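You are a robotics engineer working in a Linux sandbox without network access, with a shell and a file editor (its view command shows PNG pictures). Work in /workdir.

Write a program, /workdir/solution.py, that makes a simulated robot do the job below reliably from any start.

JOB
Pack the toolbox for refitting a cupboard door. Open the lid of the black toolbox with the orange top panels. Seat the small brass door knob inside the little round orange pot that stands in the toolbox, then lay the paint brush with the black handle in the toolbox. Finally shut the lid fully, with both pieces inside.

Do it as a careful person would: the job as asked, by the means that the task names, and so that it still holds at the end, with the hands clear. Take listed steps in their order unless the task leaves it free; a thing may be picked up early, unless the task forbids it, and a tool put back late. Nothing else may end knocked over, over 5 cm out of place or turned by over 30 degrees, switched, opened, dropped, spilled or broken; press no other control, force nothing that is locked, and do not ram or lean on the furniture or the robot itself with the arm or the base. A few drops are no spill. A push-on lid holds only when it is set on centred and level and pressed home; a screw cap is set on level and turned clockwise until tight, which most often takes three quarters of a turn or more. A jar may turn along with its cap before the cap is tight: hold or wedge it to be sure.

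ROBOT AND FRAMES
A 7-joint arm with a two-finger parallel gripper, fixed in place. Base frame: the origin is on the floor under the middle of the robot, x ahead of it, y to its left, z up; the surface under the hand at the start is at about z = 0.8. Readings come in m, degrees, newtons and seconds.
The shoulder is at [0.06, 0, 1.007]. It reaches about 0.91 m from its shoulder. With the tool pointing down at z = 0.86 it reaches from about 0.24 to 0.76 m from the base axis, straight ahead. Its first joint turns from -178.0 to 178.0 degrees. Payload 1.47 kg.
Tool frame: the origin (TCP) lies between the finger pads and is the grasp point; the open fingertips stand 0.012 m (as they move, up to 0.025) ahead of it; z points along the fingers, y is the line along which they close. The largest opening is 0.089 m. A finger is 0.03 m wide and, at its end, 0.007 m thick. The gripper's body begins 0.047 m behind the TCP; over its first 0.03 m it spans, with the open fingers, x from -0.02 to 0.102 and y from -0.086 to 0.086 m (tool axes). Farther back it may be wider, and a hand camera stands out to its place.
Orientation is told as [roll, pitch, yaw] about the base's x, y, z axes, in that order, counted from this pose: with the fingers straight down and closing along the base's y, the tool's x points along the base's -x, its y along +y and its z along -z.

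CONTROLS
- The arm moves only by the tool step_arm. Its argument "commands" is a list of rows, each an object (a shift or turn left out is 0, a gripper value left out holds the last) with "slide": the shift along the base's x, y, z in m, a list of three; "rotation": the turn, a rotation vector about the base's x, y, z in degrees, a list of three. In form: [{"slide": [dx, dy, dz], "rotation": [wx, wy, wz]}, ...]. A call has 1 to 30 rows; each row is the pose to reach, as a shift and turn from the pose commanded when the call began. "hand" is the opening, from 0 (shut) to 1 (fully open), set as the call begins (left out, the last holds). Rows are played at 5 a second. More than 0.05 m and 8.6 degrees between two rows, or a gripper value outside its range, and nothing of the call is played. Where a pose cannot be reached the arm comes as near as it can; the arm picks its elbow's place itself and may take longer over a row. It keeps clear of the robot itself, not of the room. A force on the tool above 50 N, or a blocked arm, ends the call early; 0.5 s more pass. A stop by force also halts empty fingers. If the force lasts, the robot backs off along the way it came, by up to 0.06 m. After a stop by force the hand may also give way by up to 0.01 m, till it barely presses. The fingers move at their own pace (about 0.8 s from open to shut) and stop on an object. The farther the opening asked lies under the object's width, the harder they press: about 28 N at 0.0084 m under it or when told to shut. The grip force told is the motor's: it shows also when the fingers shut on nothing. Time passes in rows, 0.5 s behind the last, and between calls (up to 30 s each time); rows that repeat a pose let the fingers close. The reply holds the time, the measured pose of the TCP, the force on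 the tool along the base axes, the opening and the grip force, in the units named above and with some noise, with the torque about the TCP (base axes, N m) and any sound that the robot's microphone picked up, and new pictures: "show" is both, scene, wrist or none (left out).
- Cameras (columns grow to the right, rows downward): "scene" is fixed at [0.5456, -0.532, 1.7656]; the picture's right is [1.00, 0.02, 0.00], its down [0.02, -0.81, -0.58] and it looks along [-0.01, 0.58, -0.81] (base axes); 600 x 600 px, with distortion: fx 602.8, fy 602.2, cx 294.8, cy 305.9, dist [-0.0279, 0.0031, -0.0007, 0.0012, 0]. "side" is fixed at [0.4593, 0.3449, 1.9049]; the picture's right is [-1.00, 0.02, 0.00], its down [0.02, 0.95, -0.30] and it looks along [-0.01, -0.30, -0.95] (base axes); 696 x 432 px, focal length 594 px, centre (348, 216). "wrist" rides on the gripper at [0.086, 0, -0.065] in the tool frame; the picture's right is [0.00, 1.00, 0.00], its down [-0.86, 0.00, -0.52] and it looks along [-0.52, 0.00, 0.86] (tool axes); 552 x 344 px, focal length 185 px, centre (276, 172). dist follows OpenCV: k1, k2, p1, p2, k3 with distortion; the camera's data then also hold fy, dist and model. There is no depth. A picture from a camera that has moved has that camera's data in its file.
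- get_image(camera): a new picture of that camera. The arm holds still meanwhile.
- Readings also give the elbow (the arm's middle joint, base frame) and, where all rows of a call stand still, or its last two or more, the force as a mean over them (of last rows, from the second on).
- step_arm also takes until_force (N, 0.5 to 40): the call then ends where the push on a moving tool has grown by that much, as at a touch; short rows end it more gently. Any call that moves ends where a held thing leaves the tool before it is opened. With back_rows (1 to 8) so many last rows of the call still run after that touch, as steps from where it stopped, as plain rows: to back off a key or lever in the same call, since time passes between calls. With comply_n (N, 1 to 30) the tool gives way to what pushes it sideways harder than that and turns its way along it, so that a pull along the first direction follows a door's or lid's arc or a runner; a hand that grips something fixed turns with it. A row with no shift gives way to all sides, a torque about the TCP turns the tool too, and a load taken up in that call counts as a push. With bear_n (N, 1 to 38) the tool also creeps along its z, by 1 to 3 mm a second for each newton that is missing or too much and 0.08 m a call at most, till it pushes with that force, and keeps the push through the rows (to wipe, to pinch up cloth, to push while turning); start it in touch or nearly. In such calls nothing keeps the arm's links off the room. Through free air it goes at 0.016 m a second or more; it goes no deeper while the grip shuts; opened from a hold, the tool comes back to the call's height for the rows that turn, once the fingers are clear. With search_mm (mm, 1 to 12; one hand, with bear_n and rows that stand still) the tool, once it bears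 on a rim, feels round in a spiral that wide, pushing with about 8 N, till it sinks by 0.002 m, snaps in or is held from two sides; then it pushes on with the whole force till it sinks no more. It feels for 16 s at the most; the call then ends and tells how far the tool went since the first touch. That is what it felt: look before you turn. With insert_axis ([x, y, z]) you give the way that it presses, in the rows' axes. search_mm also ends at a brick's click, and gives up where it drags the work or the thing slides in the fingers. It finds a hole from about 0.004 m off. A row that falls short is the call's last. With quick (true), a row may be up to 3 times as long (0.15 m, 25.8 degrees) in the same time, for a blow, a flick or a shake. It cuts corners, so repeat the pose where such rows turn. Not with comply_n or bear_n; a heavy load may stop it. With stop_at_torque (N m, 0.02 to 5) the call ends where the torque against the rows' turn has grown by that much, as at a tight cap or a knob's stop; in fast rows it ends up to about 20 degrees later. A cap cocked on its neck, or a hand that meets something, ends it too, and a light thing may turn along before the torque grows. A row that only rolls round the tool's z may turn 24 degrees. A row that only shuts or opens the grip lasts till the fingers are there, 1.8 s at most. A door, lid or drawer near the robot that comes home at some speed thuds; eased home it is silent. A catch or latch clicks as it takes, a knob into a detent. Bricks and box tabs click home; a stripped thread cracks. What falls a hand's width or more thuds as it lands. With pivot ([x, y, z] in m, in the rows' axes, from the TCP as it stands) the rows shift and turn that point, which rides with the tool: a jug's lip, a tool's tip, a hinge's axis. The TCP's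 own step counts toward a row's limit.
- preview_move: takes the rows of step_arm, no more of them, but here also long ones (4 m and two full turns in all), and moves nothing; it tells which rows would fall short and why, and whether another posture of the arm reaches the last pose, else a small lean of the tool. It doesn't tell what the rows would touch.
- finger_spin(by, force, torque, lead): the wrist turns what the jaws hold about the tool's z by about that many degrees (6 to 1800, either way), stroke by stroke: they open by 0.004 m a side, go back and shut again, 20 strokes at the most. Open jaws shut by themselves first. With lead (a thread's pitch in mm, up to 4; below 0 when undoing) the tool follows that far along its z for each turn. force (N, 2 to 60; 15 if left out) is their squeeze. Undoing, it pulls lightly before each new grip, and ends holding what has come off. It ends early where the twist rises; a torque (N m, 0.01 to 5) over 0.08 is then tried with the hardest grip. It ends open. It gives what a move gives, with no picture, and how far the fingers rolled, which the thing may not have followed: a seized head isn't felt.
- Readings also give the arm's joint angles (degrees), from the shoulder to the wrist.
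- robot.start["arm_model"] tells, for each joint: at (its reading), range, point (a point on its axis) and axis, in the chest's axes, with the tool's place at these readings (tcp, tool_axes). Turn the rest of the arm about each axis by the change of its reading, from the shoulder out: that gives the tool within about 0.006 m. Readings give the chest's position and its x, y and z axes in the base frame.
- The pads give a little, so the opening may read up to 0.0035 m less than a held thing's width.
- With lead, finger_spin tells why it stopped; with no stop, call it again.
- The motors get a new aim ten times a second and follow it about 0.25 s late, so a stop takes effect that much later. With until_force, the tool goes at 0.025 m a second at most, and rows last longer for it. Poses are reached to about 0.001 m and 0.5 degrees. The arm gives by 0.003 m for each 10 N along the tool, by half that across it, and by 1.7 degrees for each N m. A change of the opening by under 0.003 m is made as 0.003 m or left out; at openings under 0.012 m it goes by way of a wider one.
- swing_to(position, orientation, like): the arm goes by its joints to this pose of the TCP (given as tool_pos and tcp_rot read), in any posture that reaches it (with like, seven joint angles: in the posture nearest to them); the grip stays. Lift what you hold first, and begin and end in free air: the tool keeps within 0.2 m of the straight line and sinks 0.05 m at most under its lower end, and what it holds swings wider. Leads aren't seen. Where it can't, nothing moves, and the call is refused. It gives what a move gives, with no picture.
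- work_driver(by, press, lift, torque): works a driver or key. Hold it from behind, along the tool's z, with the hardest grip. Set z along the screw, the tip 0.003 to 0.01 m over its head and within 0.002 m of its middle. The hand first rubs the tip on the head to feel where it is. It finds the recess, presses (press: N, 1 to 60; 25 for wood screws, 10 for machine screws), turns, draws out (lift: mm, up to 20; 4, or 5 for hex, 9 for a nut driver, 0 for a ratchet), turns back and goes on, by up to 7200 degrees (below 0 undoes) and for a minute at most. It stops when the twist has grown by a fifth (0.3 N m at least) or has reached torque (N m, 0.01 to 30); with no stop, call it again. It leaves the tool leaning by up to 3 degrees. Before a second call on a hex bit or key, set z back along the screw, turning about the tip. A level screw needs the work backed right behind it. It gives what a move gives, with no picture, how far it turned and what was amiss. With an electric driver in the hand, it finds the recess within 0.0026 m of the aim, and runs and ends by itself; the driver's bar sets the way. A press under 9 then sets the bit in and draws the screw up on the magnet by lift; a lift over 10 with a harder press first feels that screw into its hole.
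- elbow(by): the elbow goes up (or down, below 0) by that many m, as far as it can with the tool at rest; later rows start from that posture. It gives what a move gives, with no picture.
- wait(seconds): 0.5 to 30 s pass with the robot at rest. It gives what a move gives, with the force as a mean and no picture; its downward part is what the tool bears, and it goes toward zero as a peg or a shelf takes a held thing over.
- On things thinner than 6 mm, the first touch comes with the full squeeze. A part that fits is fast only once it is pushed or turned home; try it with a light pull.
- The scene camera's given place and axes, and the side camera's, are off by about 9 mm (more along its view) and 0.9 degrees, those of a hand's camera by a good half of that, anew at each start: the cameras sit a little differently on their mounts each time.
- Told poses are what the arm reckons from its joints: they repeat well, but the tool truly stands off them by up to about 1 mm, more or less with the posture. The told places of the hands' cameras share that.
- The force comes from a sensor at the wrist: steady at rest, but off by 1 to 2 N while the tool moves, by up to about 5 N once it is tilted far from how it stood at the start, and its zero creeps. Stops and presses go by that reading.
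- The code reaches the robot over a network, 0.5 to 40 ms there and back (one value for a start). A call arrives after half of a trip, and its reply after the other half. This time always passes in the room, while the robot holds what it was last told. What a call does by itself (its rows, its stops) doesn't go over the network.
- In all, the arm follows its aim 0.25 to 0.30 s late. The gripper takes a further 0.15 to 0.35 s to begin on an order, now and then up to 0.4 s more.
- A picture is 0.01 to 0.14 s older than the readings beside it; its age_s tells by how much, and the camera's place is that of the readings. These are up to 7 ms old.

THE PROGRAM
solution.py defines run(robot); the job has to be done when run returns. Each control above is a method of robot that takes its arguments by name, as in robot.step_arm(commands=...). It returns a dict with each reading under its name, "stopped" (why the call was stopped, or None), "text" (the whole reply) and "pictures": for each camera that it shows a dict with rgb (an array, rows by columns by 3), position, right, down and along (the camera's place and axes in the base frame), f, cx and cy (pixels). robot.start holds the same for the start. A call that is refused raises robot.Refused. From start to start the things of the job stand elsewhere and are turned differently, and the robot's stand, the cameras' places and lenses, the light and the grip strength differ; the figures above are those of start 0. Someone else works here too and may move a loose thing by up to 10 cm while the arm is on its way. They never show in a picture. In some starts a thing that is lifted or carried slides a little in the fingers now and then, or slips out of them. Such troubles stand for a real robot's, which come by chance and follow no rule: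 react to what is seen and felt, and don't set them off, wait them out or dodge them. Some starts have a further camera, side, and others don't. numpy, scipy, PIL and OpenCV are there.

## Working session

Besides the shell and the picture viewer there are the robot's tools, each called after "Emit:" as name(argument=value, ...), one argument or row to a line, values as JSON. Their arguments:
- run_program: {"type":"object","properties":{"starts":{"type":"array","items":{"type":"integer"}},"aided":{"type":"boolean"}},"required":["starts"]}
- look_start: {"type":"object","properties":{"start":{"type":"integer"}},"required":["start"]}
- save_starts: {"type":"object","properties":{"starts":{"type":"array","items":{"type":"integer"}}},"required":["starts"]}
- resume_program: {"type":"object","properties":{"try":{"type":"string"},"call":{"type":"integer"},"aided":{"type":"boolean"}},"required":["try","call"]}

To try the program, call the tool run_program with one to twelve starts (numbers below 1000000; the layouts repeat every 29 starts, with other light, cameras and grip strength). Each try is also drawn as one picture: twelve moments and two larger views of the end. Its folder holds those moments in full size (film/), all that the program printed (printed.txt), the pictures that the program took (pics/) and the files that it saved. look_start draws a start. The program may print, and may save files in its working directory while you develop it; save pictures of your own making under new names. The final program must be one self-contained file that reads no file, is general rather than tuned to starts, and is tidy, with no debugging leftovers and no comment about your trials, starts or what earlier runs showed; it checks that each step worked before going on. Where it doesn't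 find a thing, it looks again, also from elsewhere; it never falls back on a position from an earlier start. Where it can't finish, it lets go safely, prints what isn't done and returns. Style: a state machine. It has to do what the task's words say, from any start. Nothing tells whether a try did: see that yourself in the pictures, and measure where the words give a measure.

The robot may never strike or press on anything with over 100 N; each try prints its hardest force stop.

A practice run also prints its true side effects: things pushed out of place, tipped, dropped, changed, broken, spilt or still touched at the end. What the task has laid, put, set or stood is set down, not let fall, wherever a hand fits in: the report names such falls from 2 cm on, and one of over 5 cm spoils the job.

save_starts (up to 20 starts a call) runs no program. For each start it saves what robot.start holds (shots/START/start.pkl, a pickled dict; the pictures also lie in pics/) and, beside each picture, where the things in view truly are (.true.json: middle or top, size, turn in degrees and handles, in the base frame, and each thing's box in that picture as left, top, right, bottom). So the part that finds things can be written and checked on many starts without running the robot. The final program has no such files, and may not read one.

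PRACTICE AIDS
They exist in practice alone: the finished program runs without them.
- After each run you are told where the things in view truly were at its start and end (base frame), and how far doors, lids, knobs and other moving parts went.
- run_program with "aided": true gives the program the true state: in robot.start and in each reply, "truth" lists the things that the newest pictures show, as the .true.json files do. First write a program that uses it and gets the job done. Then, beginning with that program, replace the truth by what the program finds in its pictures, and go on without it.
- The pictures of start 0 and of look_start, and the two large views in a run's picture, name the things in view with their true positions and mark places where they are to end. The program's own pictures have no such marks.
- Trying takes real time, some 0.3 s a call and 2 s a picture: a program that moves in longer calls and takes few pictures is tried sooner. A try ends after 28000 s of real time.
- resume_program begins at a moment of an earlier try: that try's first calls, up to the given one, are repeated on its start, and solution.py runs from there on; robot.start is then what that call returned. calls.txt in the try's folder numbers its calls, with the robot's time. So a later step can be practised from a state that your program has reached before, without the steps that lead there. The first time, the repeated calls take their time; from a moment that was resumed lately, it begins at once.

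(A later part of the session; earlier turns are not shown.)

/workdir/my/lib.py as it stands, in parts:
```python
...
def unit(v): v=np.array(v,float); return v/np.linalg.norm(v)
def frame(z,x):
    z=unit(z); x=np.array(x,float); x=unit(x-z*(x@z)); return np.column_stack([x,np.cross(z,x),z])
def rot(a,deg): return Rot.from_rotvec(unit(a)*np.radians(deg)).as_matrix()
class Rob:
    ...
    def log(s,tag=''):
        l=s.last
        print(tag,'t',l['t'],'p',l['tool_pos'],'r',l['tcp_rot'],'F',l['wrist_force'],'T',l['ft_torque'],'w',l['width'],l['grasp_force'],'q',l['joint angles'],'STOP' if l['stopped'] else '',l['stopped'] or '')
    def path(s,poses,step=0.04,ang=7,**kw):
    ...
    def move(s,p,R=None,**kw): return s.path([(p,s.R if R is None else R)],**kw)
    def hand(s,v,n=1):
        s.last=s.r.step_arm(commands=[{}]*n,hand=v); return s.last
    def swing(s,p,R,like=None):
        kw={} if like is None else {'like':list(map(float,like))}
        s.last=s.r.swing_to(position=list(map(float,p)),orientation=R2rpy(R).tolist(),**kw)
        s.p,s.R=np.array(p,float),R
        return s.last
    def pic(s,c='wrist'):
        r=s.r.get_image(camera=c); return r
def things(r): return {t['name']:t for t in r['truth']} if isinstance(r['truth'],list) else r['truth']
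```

```bash
cd /workdir/runs/003_start17 && ls . pics && head -c 5000 printed.txt; python3 -c "
import cv2,glob,numpy as np
fs=sorted(glob.glob('pics/*wrist.png'));print(fs)
ims=[cv2.resize(cv2.imread(f),None,fx=1.5,fy=1.5,interpolation=cv2.INTER_CUBIC) for f in fs[1:]]
ims=[(255*(i/255.)**0.6).astype('uint8') for i in ims]
while len(ims)%2: ims.append(ims[0]*0)
cv2.imwrite('/workdir/my/v.png',np.vstack([np.hstack(ims[i:i+2]) for i in range(0,len(ims),2)]))"
```

```text
.:
calls.txt
film
film.png
pics
printed.txt
solution.py

pics:
000_scene.json
000_scene.png
000_side.json
000_side.png
000_wrist.json
000_wrist.png
002_wrist.json
002_wrist.png
004_wrist.json
004_wrist.png
007_wrist.json
007_wrist.png
009_wrist.json
009_wrist.png
011_wrist.json
011_wrist.png
012_scene.json
012_scene.png
013_side.json
013_side.png
018_wrist.json
018_wrist.png
020_wrist.json
020_wrist.png
031_scene.json
031_scene.png
032_wrist.json
032_wrist.png
034_scene.json
034_scene.png
036_scene.json
036_scene.png
/workdir/runs/003_start17 dict_keys(['stopped', 'text', 't', 'tool_pos', 'tcp_rot', 'wrist_force', 'ft_torque', 'width', 'grasp_force', 'joint angles', 'elbow', 'chest position', 'chest axes', 'truth', 'pictures', 'arm_model'])
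[{'name': 'toolbox lid', 'centre': [0.495, 0.003, 0.935], 'handles': [[0.465, 0.007, 0.978]], 'moves': 'turns', 'axis': [0.12, 0.99, 0.0], 'pivot': [0.608, -0.011, 0.917], 'now': -0.0, 'shut_open': [0.0, 105.0]}, {'name': 'cupboard knob', 'centre': [0.814, 0.458, 0.817], 'size': [0.032, 0.03, 0.035], 'yaw': 165.0, 'tilt': 0, 'foot_top_z': [0.8, 0.835]}, {'name': 'paint brush', 'centre': [0.459, 0.345, 0.808], 'size': [0.222, 0.05, 0.016], 'yaw': -178.0, 'tilt': 0, 'foot_top_z': [0.8, 0.816]}, {'name': 'toolbox', 'centre': [0.495, 0.003, 0.857], 'size': [0.426, 0.226, 0.115], 'yaw': -97.0, 'tilt': 0, 'foot_top_z': [0.8, 0.915]}]
above t 1.9 p [0.4649, 0.0069, 1.128] r [-0.2, 0.2, -96.8] F [-0.2, 0.2, -0.1] T [-0.03, -0.02, 0.01] w 0.0888 0.1 q [14.2, -13.2, -11.3, 104.1, -2.3, 89.0, -80.0]  
t: 1.9
tool_pos: [0.4649, 0.0069, 1.128]
tcp_rot: [-0.2, 0.2, -96.8]
wrist_force: [-0.2, 0.2, -0.1]
ft_torque: [-0.03, -0.02, 0.01]
width: 0.0888
grasp_force: 0.1
joint angles: [14.2, -13.2, -11.3, 104.1, -2.3, 89.0, -80.0]
elbow: [0.0461, -0.014, 1.3038]
chest position: [-0.0, -0.0002, 1.0071]
chest axes: [[1.0, -0.0001, 0.0], [0.0001, 1.0, 0.0], [0.0, 0.0, 1.0]]
taken
dict_keys(['stopped', 'text', 'taken', 'truth', 'pictures'])
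 t 3.1 p [0.4644, 0.0072, 1.0277] r [-0.1, 0.2, -96.6] F [-0.1, -0.2, 0.0] T [0.03, 0.0, 0.01] w 0.0888 0.0 q [13.8, -14.5, -11.5, 121.7, -2.8, 72.6, -79.9]  
 t 5.2 p [0.415, 0.0129, 1.0578] r [0.0, -0.1, 173.2] F [-0.2, 0.1, 0.1] T [-0.01, -0.02, 0.02] w 0.0888 0.0 q [-47.3, -32.3, 37.7, 124.5, 19.2, 82.6, -9.9]  
 t 8.7 p [0.3453, 0.0216, 1.078] r [0.1, -0.2, -6.8] F [-0.1, -0.1, 0.1] T [0.01, -0.02, 0.01] w 0.0888 0.0 q [40.2, -42.6, -23.6, 131.1, -15.7, 88.9, -150.6]  
 t 10.1 p [0.326, 0.0233, 0.9479] r [0.1, -0.1, -6.9] F [-0.5, -0.1, 0.5] T [0.0, -0.09, 0.0] w 0.0888 0.2 q [37.1, -46.8, -27.6, 154.2, -20.9, 70.2, -148.3]  
above t 13.5 p [0.4655, 0.0075, 1.0575] r [-0.1, 0.1, -96.9] F [0.0, 0.0, 0.0] T [-0.01, 0.0, 0.01] w 0.0888 0.0 q [-19.2, -15.0, 17.6, 116.8, 4.7, 77.7, -86.2]  
down t 17.2 p [0.4651, 0.0068, 0.9775] r [-0.1, 0.0, -96.8] F [-0.2, -0.1, 0.1] T [0.02, -0.02, 0.01] w 0.0888 0.0 q [-18.1, -13.2, 17.7, 128.4, 4.5, 64.4, -86.0]  
t: 17.2
tool_pos: [0.4651, 0.0068, 0.9775]
tcp_rot: [-0.1, 0.0, -96.8]
wrist_force: [-0.2, -0.1, 0.1]
ft_torque: [0.02, -0.02, 0.01]
width: 0.0888
grasp_force: 0.0
joint angles: [-18.1, -13.2, 17.7, 128.4, 4.5, 64.4, -86.0]
elbow: [0.0469, 0.0209, 1.3039]
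joints allow a turn about the tool's z of: [310.0, -90.0]
chest position: [-0.0, -0.0002, 1.0071]
chest axes: [[1.0, 0.0, 0.0], [0.0, 1.0, 0.0], [0.0, 0.0, 1.0]]
grip t 19.2 p [0.4652, 0.0068, 0.9777] r [0.0, 0.0, -96.9] F [0.6, 0.0, 0.2] T [-0.01, -0.05, -0.07] w 0.0157 28.0 q [-18.1, -13.3, 17.7, 128.4, 4.5, 64.3, -85.9]  
t: 19.2
tool_pos: [0.4652, 0.0068, 0.9777]
tcp_rot: [0.0, 0.0, -96.9]
wrist_force: [0.6, 0.0, 0.2]
mean force: [0.09, -0.13, 0.21]
ft_torque: [-0.01, -0.05, -0.07]
width: 0.0157
grasp_force: 28.0
joint angles: [-18.1, -13.3, 17.7, 128.4, 4.5, 64.3, -85.9]
elbow: [0.0469, 0.0209, 1.3039]
joints allow a turn about the tool's z of: [310.0, -90.0]
chest position: [-0.0, -0.0002, 1.0071]
chest axes: [[1.0, 0.0, 0.0], [0.0, 1.0, 0.0], [0.0, 0.0, 1.0]]
5 t 19.9 p [0.4703, 0.0064, 0.989] r [-5.0, 0.0, -97.0] F [-1.5, -0.3, -2.1] T [0.11, -0.04, -0.02] w 0.0157 28.0 q [-18.4, -8.6, 17.9, 121.2, 3.3, 72.0, -84.9]  
10 t 20.7 p [0.4768, 0.0053, 1.0008] r [-10.1, -0.1, -97.1] F [-2.8, -0.3, -1.8] T [0.08, 0.09, -0.03] w 0.0157 28.0 q [-18.4, -3.2, 18.0, 113.2, 2.1, 79.9, -83.9]  
15 t 21.6 p [0.4849, 0.0044, 1.0126] r [-15.2, -0.1, -97.1] F [-4.0, 0.3, -0.7] T [-0.01, 0.15, 0.0] w 0.0157 28.0 q [-18.1, 2.8, 18.2, 104.5, 0.9, 88.0, -82.8]  
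20 t 22.4 p [0.4939, 0.0032, 1.0231] r [-20.3, -0.2, -97.1] F [-3.8, -0.2, -0.1] T [-0.16, 0.14, -0.01] w 0.0157 27.9 q [-17.5, 9.2, 18.4, 95.2, -0.2, 96.1, -81.7]  
25 t 23.1 p [0.503, 0.002, 1.0323] r [-25.1, -0.2, -97.1] F [-3.5, 0.4, -1.5] T [-0.2, 0.26, 0.01] w 0.0157 27.7 q [-16.5, 15.8, 18.4, 85.7, -1.1, 104.1, -80.6]  
30 t 23.9 p [0.5143, 0.0008, 1.0416] r [-30.4, -0.1, -97.1] F [-2.7, -0.5, -1.7] T [-0.2, 0.26, 0.03] w 0.0157 27.9 q [-14.9, 24.1, 18.3, 73.5, -2.1, 113.6, -79.3]  
35 t 24.6 p [0.5251, -0.0008, 1.049] r [-35.0, -0.1, -97.1] F [-3.2, -1.0, 0.2] T [-0.16, 0.19, 0.0] w 0.0157 28.1 q [-12.9, 32.6, 18.0, 60.3, -3.0, 122.9, -78.3]  
40 t 25.4 p [0.5366, -0.0022, 1.056] r [-39.7, -0.1, -97.1] F [-1.9, -1.4, -0.6] T [-0.21, 0.07, 0.04] w 0.0157 28.1 q [-9.1, 45.5, 17.2, 38.7, -4.4, 136.1, -77.5]  
45 t 26.2 p [0.5393, -0.0025, 1.0575] r [-40.7, -0.1, -97.1] F [-1.4, -0.7, -0.9] T [-0.02, 0.05, -0.03] w 0.0157 28.1 q [-6.7, 52.2, 15.9, 26.4, -4.8, 142.4, -77.8]  
{'name': 'toolbox lid', 'centre': [0.534, -0.002, ['pics/000_wrist.png', 'pics/002_wrist.png', 'pics/004_wrist.png', 'pics/007_wrist.png', 'pics/009_wrist.png', 'pics/011_wrist.png', 'pics/018_wrist.png', 'pics/020_wrist.png', 'pics/032_wrist.png']
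```

View /workdir/my/v.png

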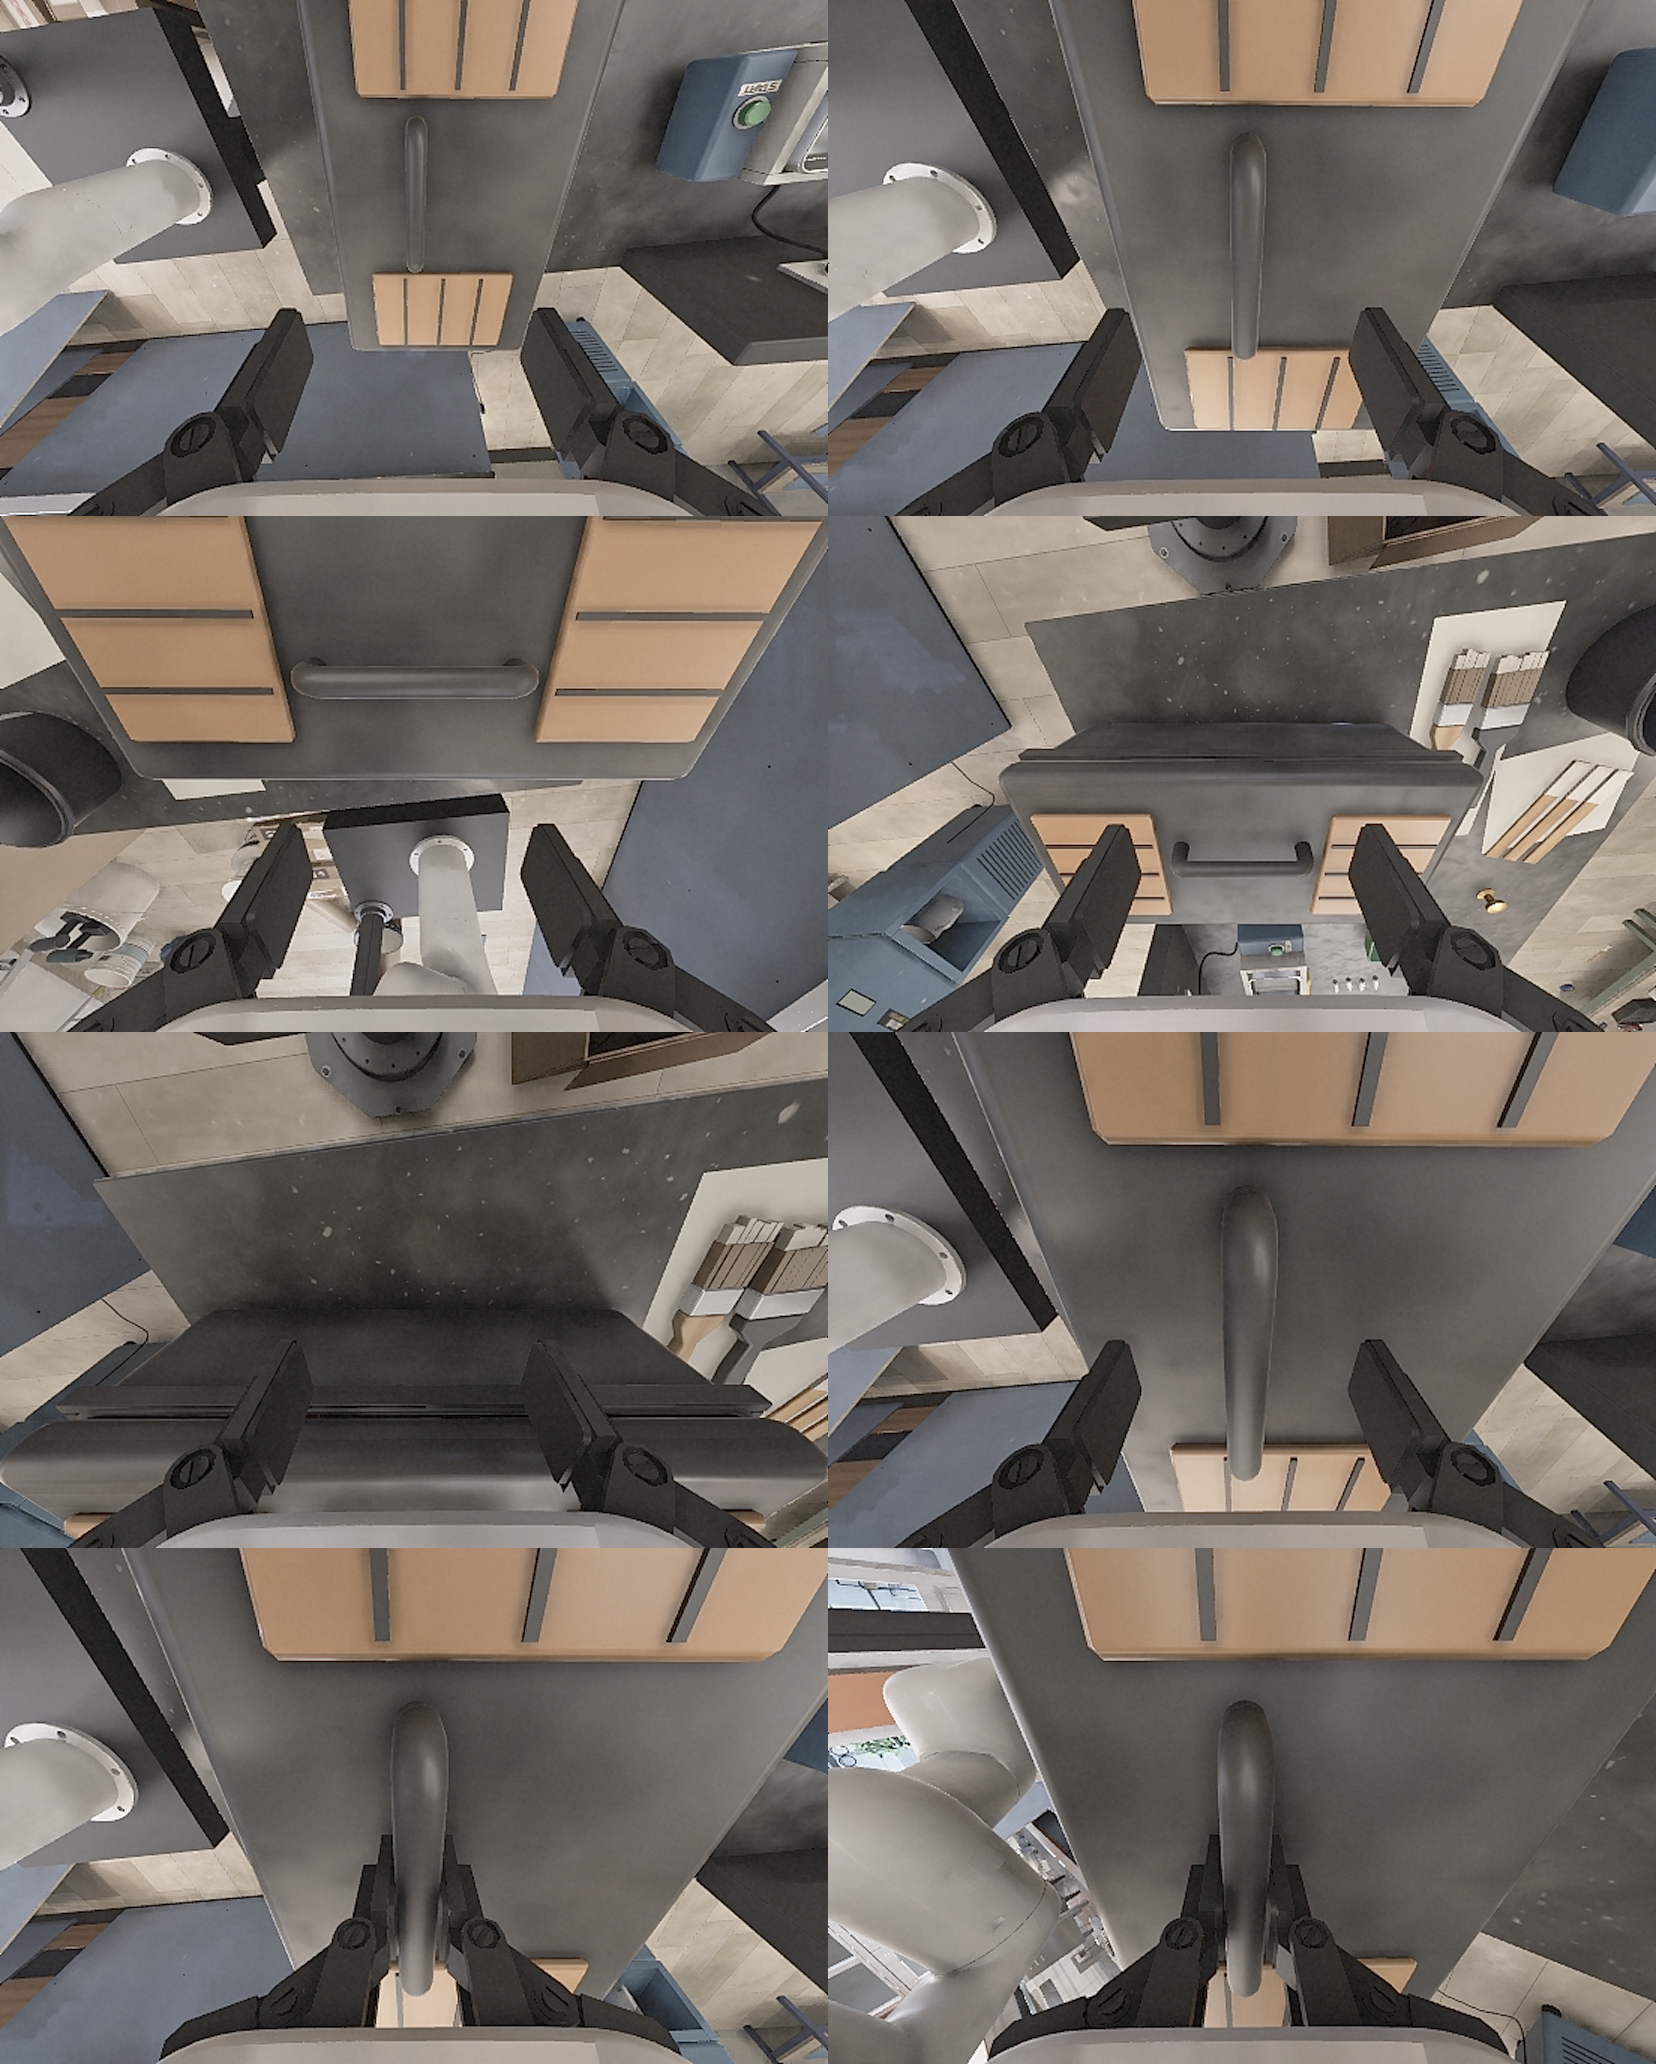

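```bash
cd /workdir && cat > my/kin.py <<'E'
import numpy as np
SH=np.array([0.06,0,1.007])
LO=np.radians([-175,-116,-175,-3,-175,-95,-175.]);HI=np.radians([175,118,175,181,175,178,175.])
OFF=np.array([[0,0,0],[0,0,0],[0,0,.293],[.0525,0,0],[-.0775,0,.3425],[0,0,0],[-.076,0,.097]])
def fk(q):
    """q (...,7) rad -> joint origins (...,7,3), frames (...,7,3,3), tcp, R"""
    q=np.asarray(q,float); sh=q.shape[:-1]
    R=np.broadcast_to(np.eye(3),sh+(3,3)); p=np.broadcast_to(SH,sh+(3,)); P=[];F=[]
    for i in range(7):
        p=p+R@OFF[i]; c=np.cos(q[...,i,None]); s=np.sin(q[...,i,None]); x,y,z=R[...,0],R[...,1],R[...,2]
        R=np.stack([c*x+s*y,c*y-s*x,z] if i%2==0 else [c*x-s*z,y,c*z+s*x],-1)
        P.append(p);F.append(R)
    return np.stack(P,-2),np.stack(F,-3),p+R[...,2]*0.1498,R*np.array([-1,-1,1.])
def rerr(Rt,R):
    M=Rt@np.swapaxes(R,-1,-2)
    v=0.5*np.stack([M[...,2,1]-M[...,1,2],M[...,0,2]-M[...,2,0],M[...,1,0]-M[...,0,1]],-1)
    s=np.linalg.norm(v,axis=-1,keepdims=True); c=(np.trace(M,axis1=-2,axis2=-1)[...,None]-1)/2
    return v*np.arctan2(s,c)/np.maximum(s,1e-9)
def jac(P,F,t):
    A=np.stack([F[...,i,:,2 if i%2==0 else 1] for i in range(7)],-2)
    return np.swapaxes(np.concatenate([np.cross(A,t[...,None,:]-P),A*0.3],-1),-1,-2)
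def ik(p,R,q,n=30):
    q=np.array(q,float)
    for _ in range(n):
        P,F,t,Rn=fk(q); e=np.concatenate([p-t,0.3*rerr(R,Rn)],-1); J=jac(P,F,t); JT=np.swapaxes(J,-1,-2)
        d=(JT@np.linalg.solve(J@JT+1e-4*np.eye(6),e[...,None]))[...,0]
        d*=np.minimum(1,0.3/np.maximum(1e-9,np.abs(d).max(-1,keepdims=True)))
        q=np.clip(q+d,LO,HI)
    P,F,t,Rn=fk(q); e=np.concatenate([p-t,0.3*rerr(R,Rn)],-1)
    return q,np.linalg.norm(e,axis=-1)
E
cat > solution.py <<'E'
import sys,os
sys.path.insert(0,'/workdir/my')
from lib import *
import kin
def like(p,R,q7=None):
    az=np.arctan2(p[1],p[0]-.06)
    seeds=np.radians([[np.degrees(az),0,0,90,0,90,k] for k in (-150,-90,0,90,150)])
    q,e=kin.ik(np.array(p),R,seeds,80); i=np.argmin(e+1e-4*np.abs(q[:,[2,4]]).sum(1)); print('ik',np.degrees(q[i]),e[i]); return np.degrees(q[i])
def run(robot):
    b=Rob(robot); T=things(robot.start); L=T['toolbox lid']; B=T['toolbox']
    h=np.array(L['handles'][0]); pv=np.array(L['pivot']); up=np.array([0,0,1.])
    y=np.radians(B['yaw']); X=np.array([np.cos(y),np.sin(y),0]); Y=np.cross(up,X); ax=-X
    R=frame(-up,X)
    b.swing(h+up*0.1,R,like(h+up*0.1,R)); b.log('above')
    b.hand(0.5)
    b.move(h); b.hand(0); b.log('grip')
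    for a in range(5,106,5):
        Q=rot(ax,a); G=rot(ax,a*0.6)
        r=b.move(pv+Q@(h-pv),G@R); b.log(str(a))
    b.pic()
    r=b.pic('scene'); print(things(r)['toolbox lid']); b.pic('side')
    b.hand(0.4); b.log('rel')
    b.move(b.p-b.R[:,2]*0.05)
    r=b.pic('scene'); print(things(r))
    b.move(b.p+up*0.15)
    c=np.array(B['centre']); c[2]=1.2
    r=unit([c[0]-.06,c[1],0])
    p=c-r*0.05; R=frame(-up+0.6*r,r)
    b.swing(p,R,like(p,R)); b.log(); r=b.pic(); print(things(r)); b.pic('scene'); b.pic('side')
E
```

```text
(no output)
```

Emit:
run_program(
  starts=[5],
  aided=true,
)

```text
start 5: the program crashed; ended at 0 s after 1 calls; force stops 0; side effects: none; picture: runs/004_start5/film.png
truly, at the start (base frame, m): toolbox lid middle [0.72, 0.047, 0.935], turned to -0.0 degrees (shut 0.0, open 105.0); cupboard knob middle [0.281, 0.301, 0.817], turned -49.0 degrees; paint brush middle [0.445, 0.041, 0.808], turned 93.0 degrees; toolbox middle [0.72, 0.047, 0.857], turned 94.0 degrees; stirring stick middle [0.34, 0.105, 0.803], turned -109.0 degrees; paper sheet middle [0.315, 0.075, 0.8], its own corners [[0.387, 0.192, 0.8], [0.201, 0.153, 0.8], [0.242, -0.043, 0.8], [0.428, -0.003, 0.801]], 100% lying open; stirring stick middle [0.304, 0.117, 0.803], turned -109.0 degrees; stirring stick middle [0.268, 0.129, 0.803], turned -107.0 degrees; paint kettle middle [0.317, -0.12, 0.843], turned 180.0 degrees; paper strip middle [0.493, -0.03, 0.8], its own corners [[0.561, 0.14, 0.8], [0.426, 0.14, 0.8], [0.425, -0.2, 0.8], [0.56, -0.2, 0.8]], 100% lying open
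truly, at the end (base frame, m): toolbox lid middle [0.72, 0.047, 0.935], turned to -0.0 degrees (shut 0.0, open 105.0); cupboard knob middle [0.281, 0.301, 0.817], turned -49.0 degrees; paint brush middle [0.445, 0.041, 0.808], turned 93.0 degrees; toolbox middle [0.72, 0.047, 0.857], turned 94.0 degrees; stirring stick middle [0.34, 0.105, 0.803], turned -109.0 degrees; paper sheet middle [0.315, 0.075, 0.8], its own corners [[0.387, 0.192, 0.8], [0.201, 0.153, 0.8], [0.242, -0.043, 0.8], [0.428, -0.003, 0.801]], 100% lying open; stirring stick middle [0.304, 0.117, 0.803], turned -109.0 degrees; stirring stick middle [0.268, 0.129, 0.803], turned -107.0 degrees; paint kettle middle [0.317, -0.12, 0.843], turned 180.0 degrees; paper strip middle [0.493, -0.03, 0.8], its own corners [[0.561, 0.14, 0.8], [0.426, 0.14, 0.8], [0.425, -0.2, 0.8], [0.56, -0.2, 0.8]], 100% lying open
truly, parts that move: toolbox lid turns from 0 (shut) to 105 (open) degrees: -0 at the start, -0 to -0 on the way, -0 at the end
ik [  4.062   52.7527  -0.      22.2195   0.     102.0631 -89.938 ] 0.03457712137820393
Traceback (most recent call last):
  File "solution.py", line 14, in run
    b.swing(h+up*0.1,R,like(h+up*0.1,R)); b.log('above')
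    ~~~~~~~^^^^^^^^^^^^^^^^^^^^^^^^^^^^^
  File "/workdir/my/lib.py", line 38, in swing
    s.last=s.r.swing_to(position=list(map(float,p)),orientation=R2rpy(R).tolist(),**kw)
           ~~~~~~~~~~~~^^^^^^^^^^^^^^^^^^^^^^^^^^^^^^^^^^^^^^^^^^^^^^^^^^^^^^^^^^^^^^^^
Refused: it found no way there; nothing moved
```

```bash
cd /workdir && sed -i 's/R=frame(-up,X)$/R=frame(-up,X if X[0]>0 else -X)/; s/p=c-r\*0.05; R=frame(-up+0.6\*r,r)/p=c-r*0.05-Y*0.03-up*0.1; R=frame(-up+0.5*r,r)/' solution.py
```

```text
(no output)
```

Emit:
run_program(
  starts=[2],
  aided=true,
)

```text
start 2: the program ran to its end; ended at 30 s after 36 calls; force stops 0; side effects: none; picture: runs/005_start2/film.png
truly, at the start (base frame, m): toolbox lid middle [0.543, -0.104, 0.935], turned to -0.0 degrees (shut 0.0, open 105.0); cupboard knob middle [0.741, 0.47, 0.817], turned -3.0 degrees; paint brush middle [0.459, 0.345, 0.808], turned -178.0 degrees; toolbox middle [0.543, -0.104, 0.857], turned -5.0 degrees
truly, at the end (base frame, m): toolbox lid middle [0.596, 0.073, 1.022], turned to 105.0 degrees (shut 0.0, open 105.0); cupboard knob middle [0.741, 0.47, 0.817], turned -3.0 degrees; back box middle [0.687, -0.048, 0.837], turned 95.0 degrees; paint brush middle [0.459, 0.345, 0.808], turned -178.0 degrees; toolbox middle [0.559, -0.084, 0.857], turned -13.0 degrees; cross screwdriver middle [0.639, -0.109, 0.821], turned -32.0 degrees
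truly, parts that move: toolbox lid turns from 0 (shut) to 105 (open) degrees: -0 at the start, -0 to 105 on the way, 105 at the end; ultrasonic bath start button slides from 0 (shut) to 4 (open) mm: -0 at the start, -0 to -0 on the way, -0 at the end
': {'name': 'cross screwdriver', 'centre': [0.626, -0.117, 0.821], 'size': [0.204, 0.034, 0.031], 'yaw': -23.0, 'tilt': 22, 'foot_top_z': [0.8, 0.842], 'handles': [[0.575, -0.094, 0.821]]}, 'ultrasonic bath start button': {'name': 'ultrasonic bath start button', 'centre': [0.864, 0.037, 0.881], 'handles': [[0.864, 0.037, 0.886]], 'moves': 'slides', 'axis': [0.0, 0.0, -1.0], 'now': -0.0, 'shut_open': [0.0, 0.004]}, 'stirring stick': {'name': 'stirring stick', 'centre': [0.617, 0.496, 0.803], 'size': [0.2, 0.026, 0.005], 'yaw': 161.0, 'tilt': 0, 'foot_top_z': [0.8, 0.805]}, 'paper sheet': {'name': 'paper sheet', 'centre': [0.575, 0.485, 0.8], 'corners': [[0.457, 0.558, 0.8], [0.497, 0.372, 0.801], [0.692, 0.413, 0.8], [0.653, 0.599, 0.8]], 'top_z': 0.801, 'own_corners': [[0.692, 0.413, 0.8], [0.653, 0.599, 0.8], [0.457, 0.558, 0.8], [0.497, 0.372, 0.801]], 'lies_open': 1.0}, 'finished tray': {'name': 'finished tray', 'centre': [0.91, 0.28, 0.82], 'size': [0.14, 0.1, 0.04], 'yaw': -180.0, 'tilt': 0, 'foot_top_z': [0.8, 0.84]}, 'paint kettle': {'name': 'paint kettle', 'centre': [0.38, 0.483, 0.843], 'size': [0.15, 0.146, 0.085], 'yaw': 90.0, 'tilt': 0, 'foot_top_z': [0.8, 0.885]}}
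ik [-15.5047 -25.8329  -1.0741 129.6703   1.9828  49.682   -5.3575] 4.513778194048431e-14
 t 29.9 p [0.4915, -0.1234, 1.0998] r [0.2, 26.6, 167.9] F [0.0, -0.8, 0.1] T [0.1, -0.01, 0.05] w 0.0354 0.0 q [-15.0, -25.9, -1.4, 129.8, 1.5, 49.5, -5.0]  
{'toolbox lid': {'name': 'toolbox lid', 'centre': [0.596, 0.073, 1.022], 'handles': [[0.607, 0.121, 1.04]], 'moves': 'turns', 'axis': [-0.97, 0.23, 0.0], 'pivot': [0.585, 0.027, 0.917], 'now': 105.0, 'shut_open': [0.0, 105.0]}, 'cupboard knob': {'name': 'cupboard knob', 'centre': [0.741, 0.47, 0.817], 'size': [0.032, 0.03, 0.035], 'yaw': -3.0, 'tilt': 0, 'foot_top_z': [0.8, 0.835]}, 'back box': {'name': 'back box', 'centre': [0.687, -0.048, 0.837], 'size': [0.068, 0.063, 0.044], 'yaw': 95.0, 'tilt': 89, 'foot_top_z': [0.794, 0.881]}, 'paint brush': {'name': 'paint brush', 'centre': [0.459, 0.345, 0.808], 'size': [0.222, 0.05, 0.016], 'yaw': -178.0, 'tilt': 0, 'foot_top_z': [0.8, 0.816]}, 'toolbox': {'name': 'toolbox', 'centre': [0.559, -0.084, 0.857], 'size': [0.426, 0.226, 0.115], 'yaw': -13.0, 'tilt': 0, 'foot_top_z': [0.8, 0.915]}, 'cross screwdriver': {'name': 'cross screwdriver', 'centre': [0.639, -0.109, 0.821], 'size': [0.204, 0.034, 0.031], 'yaw': -32.0, 'tilt': 22, 'foot_top_z': [0.8, 0.842], 'handles': [[0.591, -0.079, 0.821]]}}
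```

```bash
cd /workdir/runs/005_start2 && cut -c1-170 printed.txt | grep -v "^{" ; ls pics/*.png; cat > /workdir/my/sheet.py <<'E'
import cv2,sys,numpy as np
# sheet.py cols scale gamma files...
cols=int(sys.argv[1]);sc=float(sys.argv[2]);g=float(sys.argv[3])
ims=[]
for f in sys.argv[4:]:
    crop=None
    if ':' in f: f,c=f.split(':'); crop=list(map(int,c.split(',')))
    i=cv2.imread(f)
    if crop: i=i[crop[1]:crop[3],crop[0]:crop[2]]
    i=cv2.resize(i,None,fx=sc,fy=sc,interpolation=cv2.INTER_CUBIC if sc>1 else cv2.INTER_AREA)
    i=(255*(i/255.)**g).astype('uint8'); cv2.putText(i,f.split('/')[-1][:-4],(3,14),0,0.5,(0,255,255),1); ims.append(i)
H=max(i.shape[0] for i in ims);W=max(i.shape[1] for i in ims)
ims=[np.pad(i,((0,H-i.shape[0]),(0,W-i.shape[1]),(0,0))) for i in ims]
while len(ims)%cols: ims.append(ims[0]*0)
cv2.imwrite('/workdir/my/v.png',np.vstack([np.hstack(ims[i:i+cols]) for i in range(0,len(ims),cols)]))
E
python3 /workdir/my/sheet.py 2 1.2 0.7 $(ls pics/*.png | tail -7 | grep -v 026_wrist)
```

```text
ik [-15.5678   4.1138   0.0007  93.8465  -0.0001  82.0397 -10.5671] 3.551993280372643e-14
above t 3.3 p [0.5416, -0.1336, 1.0775] r [0.0, 0.1, 175.1] F [-0.1, -0.1, 0.1] T [0.02, -0.02, 0.0] w 0.0887 0.0 q [-26.5, 4.2, 11.5, 93.9, -0.8, 81.8, -10.0]  
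grip t 7.3 p [0.5408, -0.1338, 0.9785] r [-0.1, 0.1, 175.1] F [0.0, 0.3, 0.7] T [-0.03, -0.03, -0.01] w 0.0156 23.1 q [-26.1, 5.2, 10.9, 109.0, -1.0, 65.8, -9.9]  
5 t 8.1 p [0.5411, -0.1291, 0.9886] r [3.2, 0.0, 175.0] F [-0.9, -0.8, -4.0] T [-0.2, 0.01, -0.03] w 0.0156 23.1 q [-24.7, 4.3, 11.5, 108.5, -4.4, 66.8, -6.5]  
10 t 8.8 p [0.5416, -0.1217, 1.0012] r [6.4, -0.1, 174.9] F [-0.4, -2.1, -2.7] T [-0.08, 0.01, 0.01] w 0.0156 22.7 q [-23.4, 3.5, 12.3, 107.5, -7.6, 68.6, -3.2]  
15 t 9.6 p [0.5423, -0.1143, 1.0126] r [9.2, -0.1, 174.9] F [-0.2, -2.5, -3.3] T [-0.15, 0.04, 0.0] w 0.0156 22.7 q [-22.0, 3.0, 13.1, 106.5, -10.5, 70.3, -0.3]  
20 t 10.4 p [0.5431, -0.1052, 1.0236] r [12.3, 0.1, 174.9] F [-2.5, -2.4, -1.9] T [0.01, 0.05, 0.0] w 0.0156 22.3 q [-20.6, 2.5, 14.1, 105.6, -13.6, 72.0, 2.8]  
25 t 11.2 p [0.5439, -0.0959, 1.0329] r [15.2, -0.1, 174.8] F [-2.1, -2.5, -2.3] T [-0.1, -0.07, -0.04] w 0.0156 23.1 q [-19.1, 2.6, 15.1, 104.2, -16.5, 74.3, 5.8]  
30 t 11.9 p [0.545, -0.0855, 1.0421] r [18.2, -0.1, 174.8] F [-2.5, -2.6, -1.4] T [-0.07, 0.22, -0.02] w 0.0156 22.7 q [-17.6, 2.8, 16.3, 102.9, -19.4, 76.7, 8.8]  
35 t 12.7 p [0.5459, -0.0744, 1.0501] r [21.2, 0.1, 174.8] F [-0.4, -4.6, -0.6] T [-0.09, 0.18, 0.0] w 0.0156 23.0 q [-15.9, 3.0, 17.5, 101.7, -22.5, 78.8, 11.9]  
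40 t 13.4 p [0.5468, -0.0629, 1.0571] r [24.3, 0.1, 174.7] F [-2.3, -3.5, -0.5] T [-0.07, 0.07, -0.03] w 0.0156 23.5 q [-14.1, 3.8, 18.7, 100.1, -25.4, 81.5, 14.9]  
45 t 14.3 p [0.5483, -0.0497, 1.0635] r [27.1, 0.0, 174.8] F [-2.5, -3.3, 1.0] T [0.11, 0.15, -0.06] w 0.0156 22.9 q [-12.2, 4.9, 19.9, 98.3, -28.2, 84.5, 17.6]  
50 t 15.0 p [0.549, -0.0371, 1.0681] r [30.1, 0.2, 175.0] F [-0.4, -3.6, 1.4] T [0.09, 0.03, 0.08] w 0.0156 23.4 q [-10.2, 6.0, 21.1, 96.9, -31.1, 87.0, 20.3]  
55 t 16.0 p [0.5503, -0.0241, 1.0718] r [33.3, 0.1, 174.8] F [-0.1, -3.3, 1.9] T [0.03, 0.11, -0.02] w 0.0156 23.2 q [-8.0, 7.7, 22.1, 95.0, -34.1, 90.2, 23.2]  
60 t 16.7 p [0.5515, -0.0106, 1.0745] r [36.2, 0.2, 174.8] F [-0.4, -4.3, 3.4] T [-0.05, 0.15, -0.04] w 0.0156 22.9 q [-5.6, 9.6, 23.1, 93.1, -36.8, 93.4, 25.8]  
65 t 17.5 p [0.5528, 0.0039, 1.0759] r [39.3, 0.1, 174.7] F [-3.5, -3.4, 4.1] T [-0.06, 0.0, -0.12] w 0.0156 22.4 q [-3.0, 12.0, 23.9, 90.8, -39.7, 96.9, 28.3]  
70 t 18.2 p [0.554, 0.0176, 1.0761] r [42.1, 0.4, 175.2] F [-2.1, -3.3, 3.8] T [-0.07, -0.04, -0.12] w 0.0156 23.0 q [-0.6, 13.8, 24.6, 89.5, -42.3, 99.4, 30.4]  
75 t 19.0 p [0.5552, 0.0319, 1.075] r [45.2, 0.5, 175.2] F [-0.2, -2.8, 4.6] T [0.01, 0.02, -0.14] w 0.0156 23.1 q [2.3, 16.5, 25.0, 87.3, -45.0, 102.8, 32.7]  
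80 t 19.7 p [0.5564, 0.0456, 1.0726] r [48.0, 0.5, 175.2] F [-0.4, -2.6, 3.5] T [-0.09, -0.05, -0.09] w 0.0156 22.4 q [5.1, 19.1, 25.2, 85.2, -47.4, 105.8, 34.6]  
85 t 20.5 p [0.5576, 0.0593, 1.0687] r [51.2, 0.5, 175.2] F [0.5, -1.8, 4.3] T [-0.02, 0.02, -0.19] w 0.0156 23.1 q [8.1, 22.2, 25.2, 83.0, -50.0, 109.1, 36.4]  
90 t 21.2 p [0.5589, 0.0722, 1.0636] r [54.1, 0.6, 175.4] F [0.7, -1.1, 3.3] T [0.03, -0.14, -0.07] w 0.0156 22.9 q [10.9, 25.0, 24.9, 80.9, -52.2, 111.9, 37.9]  
95 t 22.0 p [0.5599, 0.0846, 1.0577] r [56.9, 0.5, 175.1] F [1.1, -0.4, 3.9] T [-0.01, 0.04, -0.28] w 0.0156 22.7 q [13.8, 28.3, 24.4, 78.3, -54.2, 114.9, 39.2]  
100 t 22.8 p [0.561, 0.0964, 1.0507] r [59.9, 0.5, 175.2] F [1.0, -0.8, 3.3] T [-0.02, -0.09, -0.11] w 0.0156 22.8 q [16.5, 31.4, 23.8, 76.2, -56.2, 117.4, 40.2]  
105 t 23.5 p [0.5619, 0.1077, 1.0426] r [63.0, 0.4, 175.4] F [0.8, -0.3, 3.3] T [-0.09, -0.28, -0.11] w 0.0156 22.8 q [19.2, 34.7, 23.0, 74.0, -58.2, 119.8, 40.9]  
rel t 24.7 p [0.5618, 0.106, 1.0407] r [63.4, 0.1, 174.9] F [1.1, -1.0, -0.3] T [0.14, 0.02, -0.11] w 0.0347 0.0 q [19.3, 35.1, 22.8, 73.6, -58.2, 120.2, 40.9]  
ik [-15.5047 -25.8329  -1.0741 129.6703   1.9828  49.682   -5.3575] 4.513778194048431e-14
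 t 29.9 p [0.4915, -0.1234, 1.0998] r [0.2, 26.6, 167.9] F [0.0, -0.8, 0.1] T [0.1, -0.01, 0.05] w 0.0354 0.0 q [-15.0, -25.9, -1.4, 129.8, 1.5, 49.5, -5.0]  
pics/000_scene.png
pics/000_side.png
pics/000_wrist.png
pics/030_wrist.png
pics/031_scene.png
pics/032_side.png
pics/035_scene.png
pics/038_wrist.png
pics/039_scene.png
pics/040_side.png
```

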